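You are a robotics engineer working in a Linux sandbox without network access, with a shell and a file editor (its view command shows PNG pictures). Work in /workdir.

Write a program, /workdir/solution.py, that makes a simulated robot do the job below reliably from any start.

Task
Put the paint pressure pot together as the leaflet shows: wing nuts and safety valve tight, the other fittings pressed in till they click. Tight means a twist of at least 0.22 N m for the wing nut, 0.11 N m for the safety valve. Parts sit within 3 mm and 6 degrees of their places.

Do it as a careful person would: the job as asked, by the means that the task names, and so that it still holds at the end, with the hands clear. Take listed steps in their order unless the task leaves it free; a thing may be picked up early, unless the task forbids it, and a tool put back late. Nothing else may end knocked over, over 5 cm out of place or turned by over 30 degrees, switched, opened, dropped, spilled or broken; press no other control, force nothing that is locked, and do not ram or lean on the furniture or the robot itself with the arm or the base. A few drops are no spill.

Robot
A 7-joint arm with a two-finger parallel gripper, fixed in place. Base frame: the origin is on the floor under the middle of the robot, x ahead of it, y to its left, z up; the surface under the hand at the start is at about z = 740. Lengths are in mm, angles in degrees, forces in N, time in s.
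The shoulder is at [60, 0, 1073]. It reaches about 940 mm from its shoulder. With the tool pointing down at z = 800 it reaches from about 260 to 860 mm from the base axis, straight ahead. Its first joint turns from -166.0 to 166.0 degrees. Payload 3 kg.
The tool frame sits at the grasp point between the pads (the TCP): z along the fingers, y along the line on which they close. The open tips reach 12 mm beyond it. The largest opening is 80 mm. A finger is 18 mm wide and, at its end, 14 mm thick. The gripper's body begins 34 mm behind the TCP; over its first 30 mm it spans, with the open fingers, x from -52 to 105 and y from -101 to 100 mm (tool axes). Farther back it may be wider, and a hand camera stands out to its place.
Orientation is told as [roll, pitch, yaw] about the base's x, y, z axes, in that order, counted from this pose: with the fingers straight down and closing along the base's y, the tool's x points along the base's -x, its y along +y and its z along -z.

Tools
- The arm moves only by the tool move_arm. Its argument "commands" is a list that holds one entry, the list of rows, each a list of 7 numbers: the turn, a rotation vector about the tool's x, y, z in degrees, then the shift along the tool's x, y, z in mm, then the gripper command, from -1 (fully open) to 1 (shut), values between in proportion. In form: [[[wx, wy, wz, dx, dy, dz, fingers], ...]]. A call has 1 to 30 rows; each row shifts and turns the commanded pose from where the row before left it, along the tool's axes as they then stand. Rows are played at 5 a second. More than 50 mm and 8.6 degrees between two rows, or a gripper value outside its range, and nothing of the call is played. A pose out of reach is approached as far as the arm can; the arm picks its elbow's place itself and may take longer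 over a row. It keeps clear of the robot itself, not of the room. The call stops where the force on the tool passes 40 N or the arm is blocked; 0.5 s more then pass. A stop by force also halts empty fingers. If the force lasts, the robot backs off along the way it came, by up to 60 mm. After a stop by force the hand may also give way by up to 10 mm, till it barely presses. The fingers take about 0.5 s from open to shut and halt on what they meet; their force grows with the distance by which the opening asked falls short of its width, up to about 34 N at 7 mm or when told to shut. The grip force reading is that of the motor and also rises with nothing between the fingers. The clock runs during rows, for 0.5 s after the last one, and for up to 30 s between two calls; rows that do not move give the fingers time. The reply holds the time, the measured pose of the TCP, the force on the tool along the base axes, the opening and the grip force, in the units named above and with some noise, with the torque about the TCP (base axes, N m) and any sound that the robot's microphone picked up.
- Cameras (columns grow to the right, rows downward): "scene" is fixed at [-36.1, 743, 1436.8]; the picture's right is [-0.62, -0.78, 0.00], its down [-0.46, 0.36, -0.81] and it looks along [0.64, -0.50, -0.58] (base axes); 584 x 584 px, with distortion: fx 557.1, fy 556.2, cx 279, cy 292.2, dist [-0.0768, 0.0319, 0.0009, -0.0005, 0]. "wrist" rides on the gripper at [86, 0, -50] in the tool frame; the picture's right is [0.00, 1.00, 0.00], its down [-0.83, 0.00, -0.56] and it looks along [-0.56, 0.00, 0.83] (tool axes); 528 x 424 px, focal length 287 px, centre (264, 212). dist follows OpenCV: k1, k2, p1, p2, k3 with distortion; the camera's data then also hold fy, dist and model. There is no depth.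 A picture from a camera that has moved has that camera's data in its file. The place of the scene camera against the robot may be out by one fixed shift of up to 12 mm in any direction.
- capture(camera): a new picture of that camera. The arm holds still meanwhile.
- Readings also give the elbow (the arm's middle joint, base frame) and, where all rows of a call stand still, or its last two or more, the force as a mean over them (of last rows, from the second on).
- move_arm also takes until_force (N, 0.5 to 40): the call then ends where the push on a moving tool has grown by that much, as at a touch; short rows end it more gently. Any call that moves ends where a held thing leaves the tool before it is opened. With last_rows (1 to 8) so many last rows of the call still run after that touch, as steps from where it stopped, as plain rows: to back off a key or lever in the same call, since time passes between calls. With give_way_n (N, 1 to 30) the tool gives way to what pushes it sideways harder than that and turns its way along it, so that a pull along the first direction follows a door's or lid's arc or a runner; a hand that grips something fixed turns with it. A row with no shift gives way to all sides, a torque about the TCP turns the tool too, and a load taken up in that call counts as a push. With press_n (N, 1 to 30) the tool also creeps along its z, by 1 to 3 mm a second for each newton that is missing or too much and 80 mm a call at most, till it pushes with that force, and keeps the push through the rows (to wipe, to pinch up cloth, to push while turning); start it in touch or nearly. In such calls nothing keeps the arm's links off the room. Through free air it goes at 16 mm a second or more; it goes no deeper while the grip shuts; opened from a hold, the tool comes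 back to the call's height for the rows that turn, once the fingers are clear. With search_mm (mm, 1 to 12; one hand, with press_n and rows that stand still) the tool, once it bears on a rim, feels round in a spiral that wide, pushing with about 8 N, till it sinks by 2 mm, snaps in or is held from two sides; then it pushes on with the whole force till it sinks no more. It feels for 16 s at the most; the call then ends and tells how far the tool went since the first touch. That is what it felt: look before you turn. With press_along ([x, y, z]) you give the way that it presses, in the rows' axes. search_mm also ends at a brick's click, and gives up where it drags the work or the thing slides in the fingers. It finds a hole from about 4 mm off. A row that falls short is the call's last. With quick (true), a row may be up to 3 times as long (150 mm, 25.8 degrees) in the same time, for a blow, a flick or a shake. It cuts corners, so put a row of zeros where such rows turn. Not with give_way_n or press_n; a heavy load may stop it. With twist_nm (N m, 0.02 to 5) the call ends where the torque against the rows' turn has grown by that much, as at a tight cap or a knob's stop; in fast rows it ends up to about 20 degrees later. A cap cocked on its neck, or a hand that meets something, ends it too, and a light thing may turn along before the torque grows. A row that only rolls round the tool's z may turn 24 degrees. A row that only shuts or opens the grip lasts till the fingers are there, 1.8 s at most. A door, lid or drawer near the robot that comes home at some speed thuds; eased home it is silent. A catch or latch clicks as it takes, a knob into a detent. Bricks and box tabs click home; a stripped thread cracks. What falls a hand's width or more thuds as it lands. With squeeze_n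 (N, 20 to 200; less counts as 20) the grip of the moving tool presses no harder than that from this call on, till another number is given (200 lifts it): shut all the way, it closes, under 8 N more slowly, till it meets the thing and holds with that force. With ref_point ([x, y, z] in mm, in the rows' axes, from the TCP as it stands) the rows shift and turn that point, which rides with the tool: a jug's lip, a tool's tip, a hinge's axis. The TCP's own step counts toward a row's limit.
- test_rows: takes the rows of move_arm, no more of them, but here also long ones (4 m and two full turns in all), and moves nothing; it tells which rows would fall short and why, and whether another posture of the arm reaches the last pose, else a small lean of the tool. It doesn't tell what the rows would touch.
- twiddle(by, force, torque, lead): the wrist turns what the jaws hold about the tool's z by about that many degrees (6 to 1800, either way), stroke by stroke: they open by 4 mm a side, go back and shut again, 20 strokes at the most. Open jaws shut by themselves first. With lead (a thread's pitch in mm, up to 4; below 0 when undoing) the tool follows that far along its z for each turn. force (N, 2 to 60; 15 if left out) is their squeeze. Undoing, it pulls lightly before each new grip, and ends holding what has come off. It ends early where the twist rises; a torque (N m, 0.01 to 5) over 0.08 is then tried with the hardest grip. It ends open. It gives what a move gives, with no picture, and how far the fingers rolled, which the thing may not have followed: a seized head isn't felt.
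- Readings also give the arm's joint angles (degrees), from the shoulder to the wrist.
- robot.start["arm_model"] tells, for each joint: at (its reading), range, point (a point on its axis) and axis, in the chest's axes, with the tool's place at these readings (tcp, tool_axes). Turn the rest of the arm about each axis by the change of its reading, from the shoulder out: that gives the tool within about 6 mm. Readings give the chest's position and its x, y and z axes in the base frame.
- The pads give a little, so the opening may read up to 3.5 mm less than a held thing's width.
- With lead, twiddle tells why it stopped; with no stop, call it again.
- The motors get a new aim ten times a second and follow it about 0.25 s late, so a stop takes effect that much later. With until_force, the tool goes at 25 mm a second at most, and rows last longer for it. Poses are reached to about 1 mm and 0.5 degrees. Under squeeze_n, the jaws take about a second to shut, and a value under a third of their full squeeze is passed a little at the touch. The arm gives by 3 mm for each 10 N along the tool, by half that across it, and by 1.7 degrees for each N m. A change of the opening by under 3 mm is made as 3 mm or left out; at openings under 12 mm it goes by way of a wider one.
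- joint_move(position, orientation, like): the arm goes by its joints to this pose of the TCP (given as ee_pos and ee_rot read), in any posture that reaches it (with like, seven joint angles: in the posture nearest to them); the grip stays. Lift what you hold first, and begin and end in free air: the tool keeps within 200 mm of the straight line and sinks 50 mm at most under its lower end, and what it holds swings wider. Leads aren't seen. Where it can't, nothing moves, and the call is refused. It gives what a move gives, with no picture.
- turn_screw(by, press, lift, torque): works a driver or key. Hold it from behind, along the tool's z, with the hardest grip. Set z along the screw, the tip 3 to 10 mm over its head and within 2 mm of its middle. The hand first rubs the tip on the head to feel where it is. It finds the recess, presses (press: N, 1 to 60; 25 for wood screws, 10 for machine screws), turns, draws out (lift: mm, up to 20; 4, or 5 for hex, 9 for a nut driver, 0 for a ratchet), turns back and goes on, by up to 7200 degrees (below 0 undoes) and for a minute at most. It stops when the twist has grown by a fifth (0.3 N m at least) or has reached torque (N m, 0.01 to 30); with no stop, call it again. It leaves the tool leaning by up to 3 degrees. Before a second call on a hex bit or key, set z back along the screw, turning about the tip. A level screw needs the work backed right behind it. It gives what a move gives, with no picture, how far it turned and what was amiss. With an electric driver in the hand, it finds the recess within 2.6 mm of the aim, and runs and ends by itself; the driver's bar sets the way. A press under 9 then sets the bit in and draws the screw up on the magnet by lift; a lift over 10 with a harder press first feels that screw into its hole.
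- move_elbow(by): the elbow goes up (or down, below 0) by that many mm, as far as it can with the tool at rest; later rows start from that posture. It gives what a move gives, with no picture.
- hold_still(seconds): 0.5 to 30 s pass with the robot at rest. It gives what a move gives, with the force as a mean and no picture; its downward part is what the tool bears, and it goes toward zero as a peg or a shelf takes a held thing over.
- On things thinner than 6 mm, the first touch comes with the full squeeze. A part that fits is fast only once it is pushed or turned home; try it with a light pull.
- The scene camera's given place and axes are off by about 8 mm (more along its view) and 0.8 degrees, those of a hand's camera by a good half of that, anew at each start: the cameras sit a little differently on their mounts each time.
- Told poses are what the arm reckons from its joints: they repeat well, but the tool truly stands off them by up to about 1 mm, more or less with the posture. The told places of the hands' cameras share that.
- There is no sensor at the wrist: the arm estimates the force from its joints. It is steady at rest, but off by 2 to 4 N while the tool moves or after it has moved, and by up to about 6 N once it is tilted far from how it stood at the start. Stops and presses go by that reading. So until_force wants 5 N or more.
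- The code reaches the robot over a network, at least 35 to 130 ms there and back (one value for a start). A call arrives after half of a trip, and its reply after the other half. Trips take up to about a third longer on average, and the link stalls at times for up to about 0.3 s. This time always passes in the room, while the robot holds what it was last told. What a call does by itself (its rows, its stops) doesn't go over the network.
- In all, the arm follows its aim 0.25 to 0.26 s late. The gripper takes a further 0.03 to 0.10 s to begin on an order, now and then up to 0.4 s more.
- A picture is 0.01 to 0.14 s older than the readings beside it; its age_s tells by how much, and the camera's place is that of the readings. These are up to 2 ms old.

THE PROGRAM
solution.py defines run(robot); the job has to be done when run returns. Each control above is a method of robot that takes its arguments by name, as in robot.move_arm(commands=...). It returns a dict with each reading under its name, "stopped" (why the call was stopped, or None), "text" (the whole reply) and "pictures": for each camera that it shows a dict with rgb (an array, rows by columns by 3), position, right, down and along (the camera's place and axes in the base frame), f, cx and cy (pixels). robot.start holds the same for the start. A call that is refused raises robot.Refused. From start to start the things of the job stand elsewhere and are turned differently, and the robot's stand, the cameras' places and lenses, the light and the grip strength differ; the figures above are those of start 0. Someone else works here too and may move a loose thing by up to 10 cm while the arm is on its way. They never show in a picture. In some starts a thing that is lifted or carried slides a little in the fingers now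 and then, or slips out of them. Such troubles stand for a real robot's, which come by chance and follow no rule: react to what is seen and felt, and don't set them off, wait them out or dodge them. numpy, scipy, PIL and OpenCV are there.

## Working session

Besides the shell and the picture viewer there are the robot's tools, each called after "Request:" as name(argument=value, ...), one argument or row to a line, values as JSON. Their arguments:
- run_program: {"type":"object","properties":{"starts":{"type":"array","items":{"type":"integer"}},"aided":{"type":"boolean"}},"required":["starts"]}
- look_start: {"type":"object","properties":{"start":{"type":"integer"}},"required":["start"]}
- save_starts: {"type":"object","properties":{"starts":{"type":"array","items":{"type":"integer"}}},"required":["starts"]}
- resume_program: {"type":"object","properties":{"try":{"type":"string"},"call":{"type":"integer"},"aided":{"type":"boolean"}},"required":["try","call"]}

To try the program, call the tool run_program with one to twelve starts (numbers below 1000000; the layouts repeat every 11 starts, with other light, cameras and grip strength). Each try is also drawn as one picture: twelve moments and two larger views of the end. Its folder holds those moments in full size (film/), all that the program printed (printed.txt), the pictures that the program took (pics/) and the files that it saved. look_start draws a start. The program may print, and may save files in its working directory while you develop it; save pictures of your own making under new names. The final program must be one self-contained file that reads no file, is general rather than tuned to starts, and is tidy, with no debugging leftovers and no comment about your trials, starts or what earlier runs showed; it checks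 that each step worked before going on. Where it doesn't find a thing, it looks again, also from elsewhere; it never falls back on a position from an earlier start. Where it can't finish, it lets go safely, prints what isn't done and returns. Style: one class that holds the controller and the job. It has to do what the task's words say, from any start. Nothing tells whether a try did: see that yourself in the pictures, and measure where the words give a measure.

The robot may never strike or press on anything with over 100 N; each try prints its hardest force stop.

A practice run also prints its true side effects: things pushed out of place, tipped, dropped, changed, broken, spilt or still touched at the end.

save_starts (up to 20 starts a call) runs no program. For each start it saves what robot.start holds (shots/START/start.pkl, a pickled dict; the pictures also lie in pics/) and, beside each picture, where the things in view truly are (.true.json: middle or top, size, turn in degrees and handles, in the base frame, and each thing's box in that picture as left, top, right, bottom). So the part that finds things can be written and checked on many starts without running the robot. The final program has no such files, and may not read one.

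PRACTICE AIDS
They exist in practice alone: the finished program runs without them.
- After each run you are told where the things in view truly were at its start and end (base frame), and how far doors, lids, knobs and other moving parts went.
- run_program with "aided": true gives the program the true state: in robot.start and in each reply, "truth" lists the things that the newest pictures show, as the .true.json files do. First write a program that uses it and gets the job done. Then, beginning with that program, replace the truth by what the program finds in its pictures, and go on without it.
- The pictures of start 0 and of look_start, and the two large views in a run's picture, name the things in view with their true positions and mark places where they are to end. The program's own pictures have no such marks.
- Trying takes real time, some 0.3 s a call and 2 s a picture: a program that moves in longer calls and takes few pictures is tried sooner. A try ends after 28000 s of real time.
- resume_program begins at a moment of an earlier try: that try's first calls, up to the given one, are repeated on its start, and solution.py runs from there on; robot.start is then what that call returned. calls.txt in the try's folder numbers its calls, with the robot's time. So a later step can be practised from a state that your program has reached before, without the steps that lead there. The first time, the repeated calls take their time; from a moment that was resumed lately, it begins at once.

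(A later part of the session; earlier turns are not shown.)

```bash
cd /workdir && cat src/f_job.py
```

```text
    # ------------------------------------------------------------ taking parts

    def seat_of(self, part):
        return self.part(part.on).pose @ frame(*part.seat)

    def plan_seat(self, part, hold):
        """The tool's pose at which a part, held like that, is let go on its seat; None if there is none."""
        seat = shifted(self.seat_of(part), UP * part.stop)
        tools = [seat @ frame(yaw=yaw) @ inverse(hold) for yaw in range(0, 360, 360 if part.kind == "lid" else 10)]
        tools = [tool for tool in tools
                 if self.in_reach(tool) and self.in_reach(shifted(tool, UP * (part.entry - part.stop + 12)))]
        tools.sort(key=lambda tool: abs(self.posture(tool)[6] - 45))
        return next((tool for margin in (7, 4, 2, 0.5) for tool in tools
                     if self.has_room(shifted(tool, UP), part.width + 0.4 * part.spare, margin, part)), None)

    def upright_grips(self, part):
        """Ways to take a standing part, as (cost, tool pose, opening)."""
        pose = levelled(part.pose) if tilt(part.pose) < 6 else part.pose
        for yaw, lean, side in product(range(0, 360, 180 if part.kind == "nut" else 15), range(-24, 25, 4), (1, -1)):
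            if side > 0 or part.wall:
                yield (2 * abs(lean), pose @ frame(yaw=yaw) @ pointing(0, side * part.wall, part.grip, 0, lean),
                       part.width + part.spare)

    def lying_grips(self, part):
        """Ways to take a lying nut. The best is by the tips of its wings, with these towards the camera."""
        for along, turn, rise, lean in product((17, 14, 9, 4), (0, 10, -10, 20, -20, *range(40, 321, 20)),
                                               (0, 3), (0, 15, -15, 30, -30)):
            point = place(part.pose, (0, 0, along))
            tool = pointing(*point, heading(-part.pose[:3, 2]) + turn, lean)
            ground = np.nanmax([*ground_under(self.board, place(part.pose, [(0, 0, 3)])), point[2] - 11])
            tool = raised_to(tool, ground + rise + 0.5 + FINGERTIP * np.cos(np.radians(lean))
                             + 10 * np.sin(np.radians(abs(lean))))
            direct = along > 12 and abs(turn) <= 20 and lean <= 0
            cost = 0.4 * abs(wrapped(turn, 180)) + 0.3 * abs(lean) - along + 3 * rise + (40 if direct else 90)
            yield cost, tool, 54

    def plan_grip(self, part):
        """The best way to take a part that leaves the hand room, as (cost, tool pose, opening)."""
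        standing, options = tilt(part.pose) < 45, []
        twist = self.posture(self.tool)[6]
        for cost, tool, width in self.upright_grips(part) if standing else self.lying_grips(part):
            if self.in_reach(tool):
                cost += 0.02 * abs(self.posture(tool)[6] - twist) + 0.02 * abs(self.posture(tool)[6] - 45)
                options += [(cost + extra, tool, width, margin) for extra, margin in ((0, 6), (6, 3), (14, 1.5))]
        for cost, tool, width, margin in sorted(options, key=lambda option: option[0]):
            ways = ((tool, width), (tool, part.width), (tool @ frame(z=-25), width))
            if (all(self.has_room(pose, gap, margin, part) for pose, gap in ways)
                    and (not standing or self.plan_seat(part, inverse(tool) @ part.pose) is not None)):
                return cost, tool, width
        return np.inf, None, None

    def choose(self, part):
        """Of like parts, this step gets the one that is easiest to take."""
        likes = [other for other in self.loose() if other.kind == part.kind and other.pose is not None]
        if len(likes) > 1:
            easiest = min(likes, key=lambda other: self.plan_grip(other)[0])
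            part.pose, easiest.pose = easiest.pose, part.pose

    def approach(self, part):
        """Brings the hand over a part until a last look finds it where it was thought to be."""
        for _ in range(8):
            if part.pose is None:
                self.survey()
                continue
            self.choose(part)
            _, tool, width = self.plan_grip(part)
            if tool is None:
                self.travel(self.overhead(part.pose[:3, 3], part.pose[2, 3] + part.grip + 110))
            else:
                self.width = width
                self.travel(self.drawn_in(shifted(tool, UP * (100 if SHAPES[part.kind][0].size > 50 else 60))))
            if self.locate(part):
                _, closer, width = self.plan_grip(part)
                if closer is None:
                    raise RuntimeError(f"the hand can't get at the {part.kind}")
                if tool is not None and apart(tool, closer) < 12 and norm(turn_of(inverse(tool) @ closer)) < 35:
                    return closer, width
        raise RuntimeError(f"the {part.kind} can't be found")

    def pick(self, part):
        """Grips a part and lifts it. For one that lies low, the fingertips go right down onto the ground."""
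        tool, wide = self.approach(part)
        standing, self.width = tilt(part.pose) < 45, wide
        self.move(tool @ frame(z=-40))
        self.settle(tool @ frame(z=-18), pace=15)
        if not self.creep(tool) and apart(self.tool, tool) > 2.5:
            raise RuntimeError(f"the fingers met something beside the {part.kind}")
        if touches([(fingers(round(wide)), tool)], self.bodies(part), 1.5):
            self.creep(shifted(tool, -UP * 4), pace=1, force=5)
        self.set_fingers(part.shut)
        if abs(self.opening - part.width) > 3 if standing else self.opening < 8:
            self.set_fingers(wide)
            raise RuntimeError(f"the fingers missed the {part.kind}")
        self.held, self.hold, part.taken = part, inverse(self.tool) @ part.pose, True
        if standing:
            self.hold = turned(self.hold, swing(self.hold[:3, 2], self.hold[:3, 2] * (1, 0, 1)), (0, 0, 0))
            self.hold[1, 3] = np.sign(self.hold[1, 3]) * part.wall
        if not self.creep(shifted(self.tool, UP * 20), pace=5, force=18):
            self.let_go(0.4)
            raise RuntimeError(f"the {part.kind} doesn't come free")

    def free_spot(self, tools):
        """A clear place on the board for the hand to go through these poses, given as from the origin."""
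        spots = [self.board @ frame(x, y) for x in range(-180, 121, 15) for y in range(-420, 421, 15)]
        spots.sort(key=lambda spot: apart(spot, self.tool) + 2 * apart(spot, self.board @ frame(-110, 240)))
        for spot in spots:
            if not touches([(ELBOW_ROOM, spot)], self.bodies(), 2):
                for twist in (105, 75, 135, 45, 0, -60):
                    turned_spot = frame(*spot[:3, 3], self.azimuth(spot) + twist)
                    poses = [turned_spot @ tool for tool in tools]
                    if (self.in_reach(turned_spot @ pointing(z=80))
                            and all(self.in_reach(pose) and self.has_room(pose, 60, 3) for pose in poses)
                            and not touches(self.load(shifted(poses[0], UP * 6)), self.bodies(), 5)):
                        return turned_spot
        raise RuntimeError("there is no free place on the board")

    def let_go(self, share):
        """Frees the held part, by that share of the fingers' spare room."""
        part, self.held = self.held, None
        part.pose = self.tool @ self.hold
        self.set_fingers(self.opening + share * part.spare)

    def put_down(self):
        """Sets the held part down on a free place, as it hangs, and turned so that it is easy to take again."""
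        part = self.held
        hanging = self.tool @ self.hold
        turn = frame(yaw=-heading(-hanging[:3, 2] if tilt(hanging) > 45 else -self.tool[:3, 0]))
        tool = turn @ shifted(self.tool, -self.tool[:3, 3])
        tool = shifted(tool, -UP * min(place(tool @ self.hold, skin_of(SHAPES[part.kind]))[:, 2].min(), -FINGERTIP))
        tool = self.free_spot([shifted(tool, 3 * UP)]) @ tool
        self.travel(shifted(tool, UP * 30))
        self.creep(shifted(tool, -UP * 3), pace=1.5, force=6)
        self.let_go(0.8)
        self.move(shifted(self.tool, UP * 40))

    def set_aside(self):
        """Empties the hand: a part goes back to where it stood if it can, else onto a free place."""
        part = self.held
        if part.kind != "nut" and tilt(part.pose) < 45:
            home = Record(**{**vars(part), "on": part.kind, "seat": (0, 0, 0)})
            with suppress(RuntimeError):
                self.bring(home)
                self.lower(home)
                self.let_go(0.8)
            self.back_off()
        if self.held:
            self.put_down()

    def stand_up(self, nut):
        """Leans the hand over and drags the nut's foot on the board, so that it swivels upright between the pads."""
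        pivot = place(self.hold, (0, 0, 15)) * (1, 0, 1)
        arc = [pointing(17.2 * np.sin(angle) - 8.4, 0, 17.2 * np.cos(angle) - 0.8, lean=50) @ frame(*-pivot)
               for angle in np.linspace(np.radians(-10) - np.arcsin(self.hold[2, 2]), np.radians(36), 5)]
        spot = self.free_spot([raised_to(pose, max(pose[2, 3], 16.5)) for pose in (arc[0], arc[-1])])
        arc = [spot @ pose for pose in arc]
        self.travel(shifted(spot @ pointing(), arc[0][:3, 3] - spot[:3, 3] + UP * 60))
        self.move(shifted(arc[0], UP * 40))
        self.settle(shifted(arc[0], UP * 8), pace=15)
        self.creep(shifted(arc[0], -UP * 5), pace=1.2, force=5)
        self.play([shifted(pose, self.tool[:3, 3] - arc[0][:3, 3])
                   for start, end in zip(arc, arc[1:]) for pose in self.line(start, end, 1.5)])
        self.let_go(1)
        nut.pose = spot @ frame(10, yaw=90)
        self.move(shifted(self.tool, UP * 50), self.overhead(spot[:3, 3], spot[2, 3] + 80, self.posture(self.tool)[6]))

    def fetch(self, part):
        """Takes a part up so that it hangs upright in the hand."""
        for _ in range(6):
            self.pick(part)
            if tilt(part.pose) < 45:
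                return
            if self.opening > 36 and self.hold[0, 2] > 0.75 and place(self.hold, (0, 0, 12))[0] < 0:
                self.stand_up(part)
            else:
                self.put_down()
        raise RuntimeError(f"the {part.kind} won't stand up")

    # ------------------------------------------------------------ fitting them

    def aimed(self, part, height):
        """The tool's pose, near its present one, that holds the part in line with its seat, that far above it."""
        seat, now = self.seat_of(part) @ frame(z=height), self.tool @ self.hold
        if part.kind == "lid":
            return seat @ inverse(self.hold)
        return shifted(turned(self.tool, swing(now[:3, 2], seat[:3, 2]), now[:3, 3]), seat[:3, 3] - now[:3, 3])

    def above_seat(self, part):
        return place(inverse(self.seat_of(part)), (self.tool @ self.hold)[:3, 3])[2]

    def line_up(self, part, height):
        """Brings the held part in line with its seat by sight, and looks again after a large correction."""
        for _ in range(3):
            view = self.look()
            self.look_at_hold(view)
            self.look_at_pot(view)
            self.settle(self.aimed(part, height), pace=5)
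            if norm((self.tool @ self.hold - view.tool @ self.hold)[:2, 3]) < 2.5:
                return

    def bring(self, part):
        """Carries the held part to just over its seat."""
        self.look_at_hold(self.look())
        tool = self.plan_seat(part, self.hold)
        if tool is None:
            raise RuntimeError(f"the {part.kind} can't be fitted as it is held")
        self.travel(shifted(tool, UP * (part.entry - part.stop + 12)))
        self.line_up(part, part.entry + 4)

    def lower(self, part):
        """Lowers the held part till it is home, feeling for the hole if it comes to rest on the rim."""
        for radius in (3, 5, None):
            if self.above_seat(part) > part.entry:
                self.creep(self.aimed(part, part.stop if part.entry < 50 else part.entry - 12), pace=2, force=7)
            if part.stop + 8 < self.above_seat(part) < part.entry - 5:
                if self.creep(shifted(self.tool, UP * (part.stop + 6 - self.above_seat(part))), pace=5):
                    if part.kind == "liner":
                        self.line_up(part, 4)
                    self.creep(shifted(self.tool, UP * (part.stop - self.above_seat(part))), pace=2)
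            if self.above_seat(part) < part.stop + 3.5:
                return
            if radius is None or part.wall:
                raise RuntimeError(f"the {part.kind} doesn't go in")
            self.play([self.tool] * 3, press_n=5, search_mm=radius)

    def press_home(self, part):
        """Presses a push fit in till it clicks, or till it stands a light pull."""
        for force in (21, 28):
            self.play([self.tool] * 10, press_n=force, press_along=(-UP @ self.tool[:3, :3]).tolist())
            self.play([shifted(self.tool, UP * 0.5 * force)] * 2)
            if self.clicked or not self.creep(shifted(self.tool, UP * 7), pace=1.2, force=7):
                return
        raise RuntimeError(f"the {part.kind} doesn't click")

    def insert(self, part):
        self.bring(part)
        self.clicked = False
        self.lower(part)
        if part.kind in PUSH_FITS:
            self.press_home(part)
        self.let_go(0.4)
        part.placed, part.turned = True, 0.0
        part.pose = raised_to(part.pose, self.seat_of(part)[2, 3])

    def feel_twist(self, screw, rest):
        """Turns on by small steps till the twist is enough. Gives the twist that goes when the fingers open."""
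        for _ in range(5):
            self.roll(4)
            torque = self.reply["wrist_torque"][2]
            if torque - rest > 1.4 * screw.enough:
                break
        self.set_fingers(screw.open)
        return torque - self.reply["wrist_torque"][2]

    def tighten(self, part):
        """Screws a nut or the valve down, stroke by stroke, till the wrist feels that it is tight. Tells whether it is.

        The valve is gripped. The jaws only fork a nut's hub and push its wings, which allows the hand to lean.
        """
        screw, seat = SCREWS[part.kind], self.seat_of(part)
        base = (seat[:3, 3] + raised_to(part.pose, seat[2, 3])[:3, 3]) / 2
        outward = heading(base - self.shoulder)
        middle = next(posture for posture in (np.array([*base + UP * screw.height, *-lean * frame(yaw=outward)[:3, 1], 45])
                                              for lean in range(30)) if self.in_reach(self.pose_of(posture)))

        def pose_at(twist):
            return self.pose_of(np.append(middle[:6], twist))

        face = heading(part.pose[:3, 0]) + screw.phase - outward
        if apart(self.tool, pose_at(0)) > 15:
            self.width = screw.open
            self.travel(shifted(pose_at(face + screw.period * ((185 - face) // screw.period)), UP * 30))
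        self.set_fingers(screw.open)
        self.settle(pose_at(self.posture(self.tool)[6]), pace=8)
        for _ in range(24):
            first = face + screw.period * ((185 - face) // screw.period)
            self.roll(self.posture(self.tool)[6] - first)
            rest, self.width = self.reply["wrist_torque"][2], screw.shut
            left = 0 if part.done else screw.travel - part.turned
            pace = 23 if left > 420 else 11 if left > 60 else 5
            self.roll(min(first + 78, 28 * pace), pace, twist_nm=screw.stop)
            loaded = self.reply["stopped"] or self.reply["wrist_torque"][2] - rest > screw.enough
            torque = self.feel_twist(screw, rest) if loaded else 0.0
            twist, self.width = self.posture(self.tool)[6], screw.open
            face = min(first, twist + screw.lag)
            part.turned += first - face
            part.pose = frame(*base, face + outward - screw.phase)
            if torque > screw.enough:
                return True
            if loaded:
                self.settle(pose_at(twist))
        return False

    def sight(self, part):
        """Where a fitted part shows, as told from its seat; None if it doesn't show clearly."""
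        view = self.look()
        self.look_at_pot(view)
        yaws = {"nut": (0, -15, 15), "valve": (0, -20, 20)}.get(part.kind, (0,))
        score, pose = max((self.refit(part, [view], part.pose @ frame(yaw=yaw), (2, 2, 2, 1, 1, 5)) for yaw in yaws),
                          key=lambda pair: pair[0])
        return inverse(self.seat_of(part)) @ pose if score > 0.4 else None

    def inspect(self, part, felt_home):
        """Lifts the hand off a fitted part and looks whether it sits right, from a second side if in doubt.

        A click, or tightness after the full run of the thread, counts for more than an unclear picture.
        """
        self.move(self.drawn_in(shifted(self.tool, UP * 55)), pace=20)
        off = self.sight(part)
        if off is None or not sits_right(part.kind, off):
            twist = self.posture(self.tool)[6]
            self.travel(self.overhead(part.pose[:3, 3], self.tool[2, 3] + 10, twist + (90 if twist < 45 else -90)))
            off = self.sight(part)
        if off is not None and sits_right(part.kind, off):
            part.pose = raised_to(levelled(self.seat_of(part) @ off), self.seat_of(part)[2, 3])
        elif not felt_home:
            part.placed, part.done = off is not None and part.kind in SCREWS, False
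            part.pose = None if off is None else self.seat_of(part) @ off
            raise RuntimeError(f"the {part.kind} doesn't sit right")

    # ------------------------------------------------------------ the job

    def assemble(self, part):
        if not part.placed:
            if self.held is not part:
                self.fetch(part)
            self.insert(part)
        if part.kind in SCREWS:
            tight = self.tighten(part)
            self.inspect(part, tight and part.turned > 0.8 * SCREWS[part.kind].travel)
            if not tight:
                part.done = False
                raise RuntimeError(f"the {part.kind} doesn't get tight")
        else:
            self.inspect(part, part.kind in PUSH_FITS and self.clicked)
        part.done = True

    def back_off(self):
        """Gets the hand off whatever it may be touching."""
        if not self.held and self.reply["gripper_force"] > 5:
            self.set_fingers(self.opening + 12)
        self.creep(self.drawn_in(shifted(self.tool, UP * 40)), pace=5, force=15)

    def persist(self, step, *arguments):
        """Tries a step till it works. Every other new try starts afresh, with an empty hand or a new survey."""
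        for attempt in range(7):
            try:
                if attempt:
                    self.back_off()
                if attempt in (2, 4, 6) and self.board is not None:
                    self.set_aside() if self.held else self.survey()
                return step(*arguments)
            except (RuntimeError, self.robot.Refused) as trouble:
                print(f"Trouble: {trouble}")
        raise RuntimeError("a step failed again and again")

    def withdraw(self):
        """Leaves the hand empty and well clear of the work."""
        if self.held:
            self.set_aside()
        self.move(self.drawn_in(raised_to(self.tool, max(self.tool[2, 3], 1060))))

    def run(self):
        with suppress(RuntimeError):
            self.persist(self.calibrate)
            self.persist(self.survey)
            for part in self.steps:
                self.persist(self.assemble, part)
        with suppress(RuntimeError):
            self.persist(self.withdraw)
        left = [part.kind for part in self.parts if not part.done]
        print(f"Not done: {', '.join(left)}." if left else "The pot is put together.")


def run(robot):
    PotAssembly(robot).run()
```

```bash
cd /workdir; cat devtail.py devhooks.py; cat devhooks_drop.py | head -90; cat show.sh sum.sh; cat t12.py t14.py
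```

```text
# ======== DEV TAIL
import pickle, time, os, traceback
np.set_printoptions(precision=1, suppress=True, linewidth=200)
SKIP = ('text', 'time_s', 'ee_pos', 'ee_rot', 'ft_force', 'wrist_torque', 'opening', 'gripper_force', 'joint angles', 'elbow',
        "joints allow a turn about the tool's z of", 'chest position', 'chest axes', 'pictures', 'truth', 'mean force', 'stops so far')
NAMES = dict(pot='pressure pot', liner='pot liner', gasket='lid gasket', lid='pot lid', nut='wing nut', valve='safety valve',
             tube='pickup tube', gauge='pressure gauge', regulator='air regulator', knob='regulator knob')
def desc(T):
    return 'None' if T is None else '%s t%.1f y%.1f' % (T[:3, 3], tilt(T), heading(T[:3, 0]))
class Spy:
    def __init__(s, robot): s.r = robot; s.start = robot.start; s.Refused = robot.Refused; s.n = 0; s.truth = []; s.log = open('moves.txt', 'w')
    def __getattr__(s, name):
        def call(**k):
            s.n += 1
            l = getattr(s.r, name)(**k); s.last = l
            if l.get('truth') is not None: s.truth = l['truth']
            if 'ee_pos' in l:
                print(s.n, name[:4], len(k['commands'][0]) if 'commands' in k else '', {a: b for a, b in k.items() if a != 'commands'} or '', 't', l['time_s'], l['ee_pos'], l['ee_rot'], 'F', l['ft_force'], 'T', l['wrist_torque'], 'op', l['opening'], l['gripper_force'],
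                      np.round(l['joint angles']).astype(int).tolist(), {a: str(b)[:90] for a, b in l.items() if a not in SKIP and b is not None} or '', file=s.log, flush=True)
            else: print(s.n, name, str(l.get('text'))[:150].replace('\n', ' ') if name != 'capture' else '', file=s.log, flush=True)
            return l
        return call
class Dev(PotAssembly):
    depth = 0
    def say(s, *a):
        print('[%d]' % s.robot.n, *a, flush=True); print('#', *a, file=s.robot.log, flush=True)
    def look(s, *a, **k):
        v = super().look(*a, **k); l = s.robot.last
        pickle.dump(dict(l['pictures']['wrist'], pose=(v.tool[:3, 3], v.tool[:3, :3]), opening=s.opening, truth=l.get('truth'), mount=s.mount, board=s.board,
                         things=[(t.kind, t.pose) for t in [s.pot, *s.parts]], held=s.held and s.held.kind, hold=s.hold), open('v%04d.pkl' % s.robot.n, 'wb'))
        return v
    def err(s, kind, T):
        if T is None: return ''
        P = skin_of(SHAPES[kind]); c = place(T, (P.min(0) + P.max(0)) / 2)
        L = [t for t in s.robot.truth if t['name'] == NAMES[kind]]
        if not L: return ''
        t = min(L, key=lambda t: norm(t['centre'] - c))
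        return 'ERR %s (true t%s y%s)' % (c - t['centre'], t['tilt'], t['yaw'])
    def save(s, tag):
        pickle.dump({k: v for k, v in s.__dict__.items() if k != 'robot'}, open('state%04d.pkl' % s.robot.n, 'wb')); s.say('STATE', tag, 't', s.reply['time_s'], 'cpu %.0f' % time.process_time())
exec(open('/workdir/devhooks.py').read())
def run(robot):
    spy = Spy(robot)
    if 'arm_model' in robot.start and robot.start['time_s'] < 0.2: job = Dev(spy)
    else:
        f = open('/workdir/resume.txt').read().strip()
        job = Dev.__new__(Dev); job.__dict__.update(pickle.load(open(f, 'rb'))); job.robot = spy; spy.n = int(f[-8:-4])
    try: job.dev_run()
    except Exception: print(traceback.format_exc()[-900:])
import builtins
LOG = open('log.txt', 'w')
def say(s, *a, loud=False):
    line = ' '.join(str(x) for x in ('[%d]' % s.robot.n, *a))
    print(line, file=LOG, flush=True); print('#', line, file=s.robot.log, flush=True)
    if loud: print(line, flush=True)
Dev.say = say
def trace(name, after):
    base = getattr(PotAssembly, name)
    def f(s, *a, **k):
        try: r = base(s, *a, **k)
        except RuntimeError as e:
            if not getattr(e, 'told', 0): s.say('TROUBLE in', name, e); e.told = 1
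            raise
        s.say(name, *after(s, r, *a)); return r
    setattr(Dev, name, f)
def rel(s, part, T): return (inverse(s.seat_of(part)) @ T)
trace('calibrate', lambda s, r: (desc(s.pot.pose), s.err('pot', s.pot.pose), 'mount', s.mount[:3, 3], turn_of(s.mount).round(2).tolist()))
trace('survey', lambda s, r, *a: ['%s %s;' % (p.kind, None if p.pose is None else (place(inverse(s.board), p.pose[:3, 3]).round().tolist(), round(tilt(p.pose)))) for p in s.parts if not p.placed])
trace('refit', lambda s, r, p, *a: (p.kind, '%.2f' % r[0], desc(r[1])))
trace('hunt', lambda s, r, p, *a: (p.kind, np.round([x[0] for x in r[:6]], 2).tolist()))
trace('locate', lambda s, r, p: (p.kind, r, desc(p.pose), s.err(p.kind, p.pose)))
trace('plan_grip', lambda s, r, p: (p.kind, '%.0f' % r[0], r[1] is not None and s.posture(r[1]), r[2]))
trace('pick', lambda s, r, p: (p.kind, 'op', s.opening, 'hold', s.hold[:3, 3], s.hold[:3, 2].round(2).tolist()))
trace('look_at_hold', lambda s, r, v: ('%.2f' % r, s.hold[:3, 3], swing(-UP, s.hold[:3, 2]), s.err(s.held.kind, v.tool @ s.hold)))
trace('look_at_pot', lambda s, r, v: (desc(s.pot.pose), s.err('pot', s.pot.pose)))
trace('stand_up', lambda s, r, p: (desc(p.pose),))
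trace('put_down', lambda s, r: ())
trace('bring', lambda s, r, p: (desc(rel(s, p, s.tool @ s.hold)),))
trace('lower', lambda s, r, p: (desc(rel(s, p, s.tool @ s.hold)), s.reply['ft_force']))
trace('press_home', lambda s, r, p: (desc(rel(s, p, s.tool @ s.hold)), s.reply['ft_force']))
trace('tighten', lambda s, r, p, *a: (p.kind, desc(p.pose), 'tight %s turned %.0f' % (r, p.turned)))
trace('feel_twist', lambda s, r, *a: ('%.2f' % r,))
trace('sight', lambda s, r, p: (p.kind, desc(r), s.err(p.kind, None if r is None else s.seat_of(p) @ r)))
trace('inspect', lambda s, r, p, *a: (p.kind,))
trace('set_aside', lambda s, r: ())
_assemble = PotAssembly.assemble
def assemble(s, p):
    _assemble(s, p); s.steps = s.steps[1:]; s.save(p.kind)
Dev.assemble = assemble
def dev_run(s):
    if s.board is not None: s.calibrate = lambda: None; s.survey_ = True
    s.run()
Dev.dev_run = dev_run
def persist(s, step, *a):
    if s.__dict__.pop('calibrate', None): return
    if s.__dict__.pop('survey_', None): return
    PotAssembly.persist(s, step, *a)
    if step.__name__ == 'f' and not a and s.surveys == 1 and not any(p.taken for p in s.parts): s.save('survey')
Dev.persist = persist
import builtins
LOG = open('log.txt', 'w')
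def say(s, *a, loud=False):
    line = ' '.join(str(x) for x in ('[%d]' % s.robot.n, *a))
    print(line, file=LOG, flush=True); print('#', line, file=s.robot.log, flush=True)
    if loud: print(line, flush=True)
Dev.say = say
def trace(name, after):
    base = getattr(PotAssembly, name)
    def f(s, *a, **k):
        try: r = base(s, *a, **k)
        except RuntimeError as e:
            if not getattr(e, 'told', 0): s.say('TROUBLE in', name, e); e.told = 1
            raise
        s.say(name, *after(s, r, *a)); return r
    setattr(Dev, name, f)
def rel(s, part, T): return (inverse(s.seat_of(part)) @ T)
trace('calibrate', lambda s, r: (desc(s.pot.pose), s.err('pot', s.pot.pose), 'mount', s.mount[:3, 3], turn_of(s.mount).round(2).tolist()))
trace('survey', lambda s, r, *a: ['%s %s;' % (p.kind, None if p.pose is None else (place(inverse(s.board), p.pose[:3, 3]).round().tolist(), round(tilt(p.pose)))) for p in s.parts if not p.placed])
trace('refit', lambda s, r, p, *a: (p.kind, '%.2f' % r[0], desc(r[1])))
trace('hunt', lambda s, r, p, *a: (p.kind, np.round([x[0] for x in r[:6]], 2).tolist()))
trace('locate', lambda s, r, p: (p.kind, r, desc(p.pose), s.err(p.kind, p.pose)))
trace('plan_grip', lambda s, r, p: (p.kind, '%.0f' % r[0], r[1] is not None and s.posture(r[1]), r[2]))
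trace('pick', lambda s, r, p: (p.kind, 'op', s.opening, 'hold', s.hold[:3, 3], s.hold[:3, 2].round(2).tolist()))
trace('look_at_hold', lambda s, r, v: ('%.2f' % r, s.hold[:3, 3], swing(-UP, s.hold[:3, 2]), s.err(s.held.kind, v.tool @ s.hold)))
trace('look_at_pot', lambda s, r, v: (desc(s.pot.pose), s.err('pot', s.pot.pose)))
trace('stand_up', lambda s, r, p: (desc(p.pose),))
trace('put_down', lambda s, r: ())
trace('bring', lambda s, r, p: (desc(rel(s, p, s.tool @ s.hold)),))
trace('lower', lambda s, r, p: (desc(rel(s, p, s.tool @ s.hold)), s.reply['ft_force']))
trace('press_home', lambda s, r, p: (desc(rel(s, p, s.tool @ s.hold)), s.reply['ft_force']))
trace('tighten', lambda s, r, p, *a: (p.kind, desc(p.pose), 'tight %s turned %.0f' % (r, p.turned)))
trace('feel_twist', lambda s, r, *a: ('%.2f' % r,))
trace('sight', lambda s, r, p: (p.kind, desc(r), s.err(p.kind, None if r is None else s.seat_of(p) @ r)))
trace('inspect', lambda s, r, p, *a: (p.kind,))
trace('set_aside', lambda s, r: ())
_assemble = PotAssembly.assemble
def assemble(s, p):
    _assemble(s, p); s.steps = s.steps[1:]; s.save(p.kind)
Dev.assemble = assemble
def dev_run(s):
    if s.board is not None: s.calibrate = lambda: None; s.survey_ = True
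    s.run()
Dev.dev_run = dev_run
def persist(s, step, *a):
    if s.__dict__.pop('calibrate', None): return
    if s.__dict__.pop('survey_', None): return
    PotAssembly.persist(s, step, *a)
    if step.__name__ == 'f' and not a and s.surveys == 1 and not any(p.taken for p in s.parts): s.save('survey')
Dev.persist = persist
import sys; sys.path.insert(0, '/workdir')
import truth as TR
def truepose(kind, t):
    R = frame(yaw=t['yaw'] + (0 if kind == 'nut' else 90), roll=t['tilt'] if kind == 'nut' else 0)
    return shifted(R, np.array(t['centre']) - R[:3, :3] @ middle_of(kind))
def from_truth(s):
    T0 = s.robot.start['truth']; n = min(range(11), key=lambda n: sum(min([norm(np.subtract(t['centre'], u['centre'])) for u in TR.layout(n) if u['name'] == t['name']] or [0]) for t in T0))
    c, yaw, _ = TR.board(n); s.board = s.pot.pose = frame(*c, 752, yaw); T = TR.layout(n); nuts = [t for t in T if t['name'] == 'wing nut']
    for p in s.parts:
        if p.kind in HOLDERS: p.pose = s.board @ frame(*HOLDERS[p.kind])
        else:
            L = [nuts.pop()] if p.kind == 'nut' and nuts else [t for t in T if t['name'] == NAMES[p.kind] and p.kind != 'nut']
            p.pose = truepose(p.kind, L[0]) if L else None
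    return n
def dev_run(s):
    n = from_truth(s); rng = np.random.default_rng(int(s.robot.start['pictures']['scene']['rgb'].sum()))
    s.plan_seat = lambda *a: s.tool
    s.move(s.overhead(s.board[:3, 3], 1090))
    for kind, xy in (('liner', (0, -330)), ('valve', (-60, -330)), ('tube', (-90, -100)), ('gauge', (-70, -280)), ('regulator', (-80, -200)), ('knob', (-110, 100))):
        p = s.part(kind)
        try:
            _, tool, s.width = s.plan_grip(p); s.travel(shifted(tool, UP * 25)); s.creep(tool, pace=5); s.set_fingers(p.shut); s.held, s.hold = p, inverse(s.tool) @ p.pose
            s.move(shifted(s.tool, UP * 75))
            goal = turned(shifted(s.tool, (*(place(s.board, (*xy, 0)) - s.tool[:3, 3])[:2], 0)), np.append(rng.normal(0, 5, 2), 0))
            s.move(s.drawn_in(goal)); at = place(inverse(s.board), (s.tool @ s.hold)[:3, 3]); s.let_go(1); p.pose = None
            s.move(s.overhead(s.tool[:3, 3], 1090, 0)); s.robot.hold_still(seconds=2); s.look()
            T = s.robot.truth; s.robot.capture(camera='scene'); t = [t for t in T + s.robot.truth if t['name'] == NAMES[kind]]
            print(kind, at.round(), '->', t and (place(inverse(s.board), t[0]['centre']).round(), t[0]['tilt']))
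        except Exception as e: print(kind, repr(e)); s.held = None
    s.surveys = 0
    for y in (-390, -130, 130):
        s.move(s.drawn_in(raised_to(s.board @ pointing(-170, y), 1000))); s.look()
Dev.dev_run = dev_run
#!/bin/sh
# show.sh RUN [from [to]] : compact moves
awk -v a=${2:-0} -v b=${3:-99999} '{n=$1; if(n=="#"){n=substr($2,2,length($2)-2)}} n+0>=a && n+0<=b' runs/$1/moves.txt | sed -e 's/move //' -e "s/'twist_nm'/tw/" -e "s/'until_force'/uf/" -e 's/\[[-0-9, ]*\] *\({\|$\)/\1/' -e 's/stopped in //' -e "s/'stopped': //" | cut -c1-${W:-185}
#!/bin/sh
for r in "$@"; do echo "== $r $(grep STATE $r/log.txt | tail -1)"; grep 'TROUBLE\|put_down\|set_aside\|locate.*False\|survey .*None\|sight.*None' $r/log.txt | grep -v STATE | sed -e 's/ (true.*//' -e 's/  */ /g' | cut -c1-${W:-130} | head -${N:-12}
grep 'feel_twist\|tighten' $r/log.txt | awk '/feel/{printf "%s ",$3} /tighten/{printf "(%s) ",$NF} END{print ""}'
grep '] sight' $r/log.txt | grep -v None | sed -e 's/ ERR.*//' -e 's/^[^ ]* sight //' -e 's/ y.*//' -e 's/  */ /g' -e 's/\[ /[/' | awk '$1!="nut"{printf "%s; ",$0} END{print ""}'; done
"""look_at_hold on saved views"""
from dv import *
import re
def hold(v,kind,H,others):
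    shape,thought=SHAPES[kind],v.tool@H
    doubt=(2,0.4,1,1,3,1) if kind=='gasket' else (2,0.1,1,0.3,2,1)
    shifts=grid(14,1.5)[:,(0,2,1)]@v.tool[:3,:3].T
    tries=[slide(v,shape,turned(thought,a*v.tool[:3,1],v.tool[:3,3]),shifts,others,gap=3) for a in range(-30,31,5)]
    starts=[thought,*(p for _,p in sorted(tries,key=lambda f:-f[0])[:3])]
    poses=[fit([v],shape,p,doubt,others,axes=v.tool) for p in starts]
    out=[]
    for p in poses:
        s,vis=support(v,shape,p,others); h=inverse(v.tool)@p
        out.append('%.2f/%.2f d%.1f a%.1f'%(s,vis,apart(h,H),norm(turn_of(inverse(h)@H))))
    P=skin_of(shape); c=place(poses[0],(P.min(0)+P.max(0))/2); L=[t for t in v.truth if t['name']==NAMES[kind]]
    e=(c-min(L,key=lambda t:norm(t['centre']-c))['centre']).round(1) if L else ''
    print(v.name,kind,' | '.join(out),e)
for r in sys.argv[1:]:
    for f in sorted(glob.glob(f'runs/{r}/v0*.pkl')):
        p=pickle.load(open(f,'rb'))
        if p['held']:
            v=lv(f); v.screens=[(fingers(round(v.opening)-1),v.tool),(PALM[:1],v.tool)]
            hold(v,p['held'],p['hold'],[(BOARD+STANDS+ROOM,p['board'])]+[(SHAPES[k],T) for k,T in p['things'] if T is not None and k!=p['held']])
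from dv import *
for a in sys.argv[1:]:
    r,n=a.split(':'); v=lv(f'runs/{r}/v{int(n):04d}.pkl'); p=v.p; pot=p['things'][0][1]
    pot=fit([v],SHAPES['pot'],pot,(1,1,.01,.01,.01,1)); oth=[(SHAPES['pot'],pot)]
    R=[fit([v],SHAPES['liner'],shifted(pot@frame(z=5),d),(2,2,1,.3,.3,1),oth,spans=(3,2,1.5,1.5)) for d in grid(2,2)]
    R=sorted([(support(v,SHAPES['liner'],T,oth)[0],T) for T in R],key=lambda x:-x[0])
    print(a,[('%.2f'%s,(place(T,(0,0,122))-place(pot,(0,0,127))).round(1).tolist(),round(tilt(T),1)) for s,T in (R[0],R[4],R[-1])],[t['centre'] for t in v.truth if t['name'] in('pot liner','pressure pot')])
```

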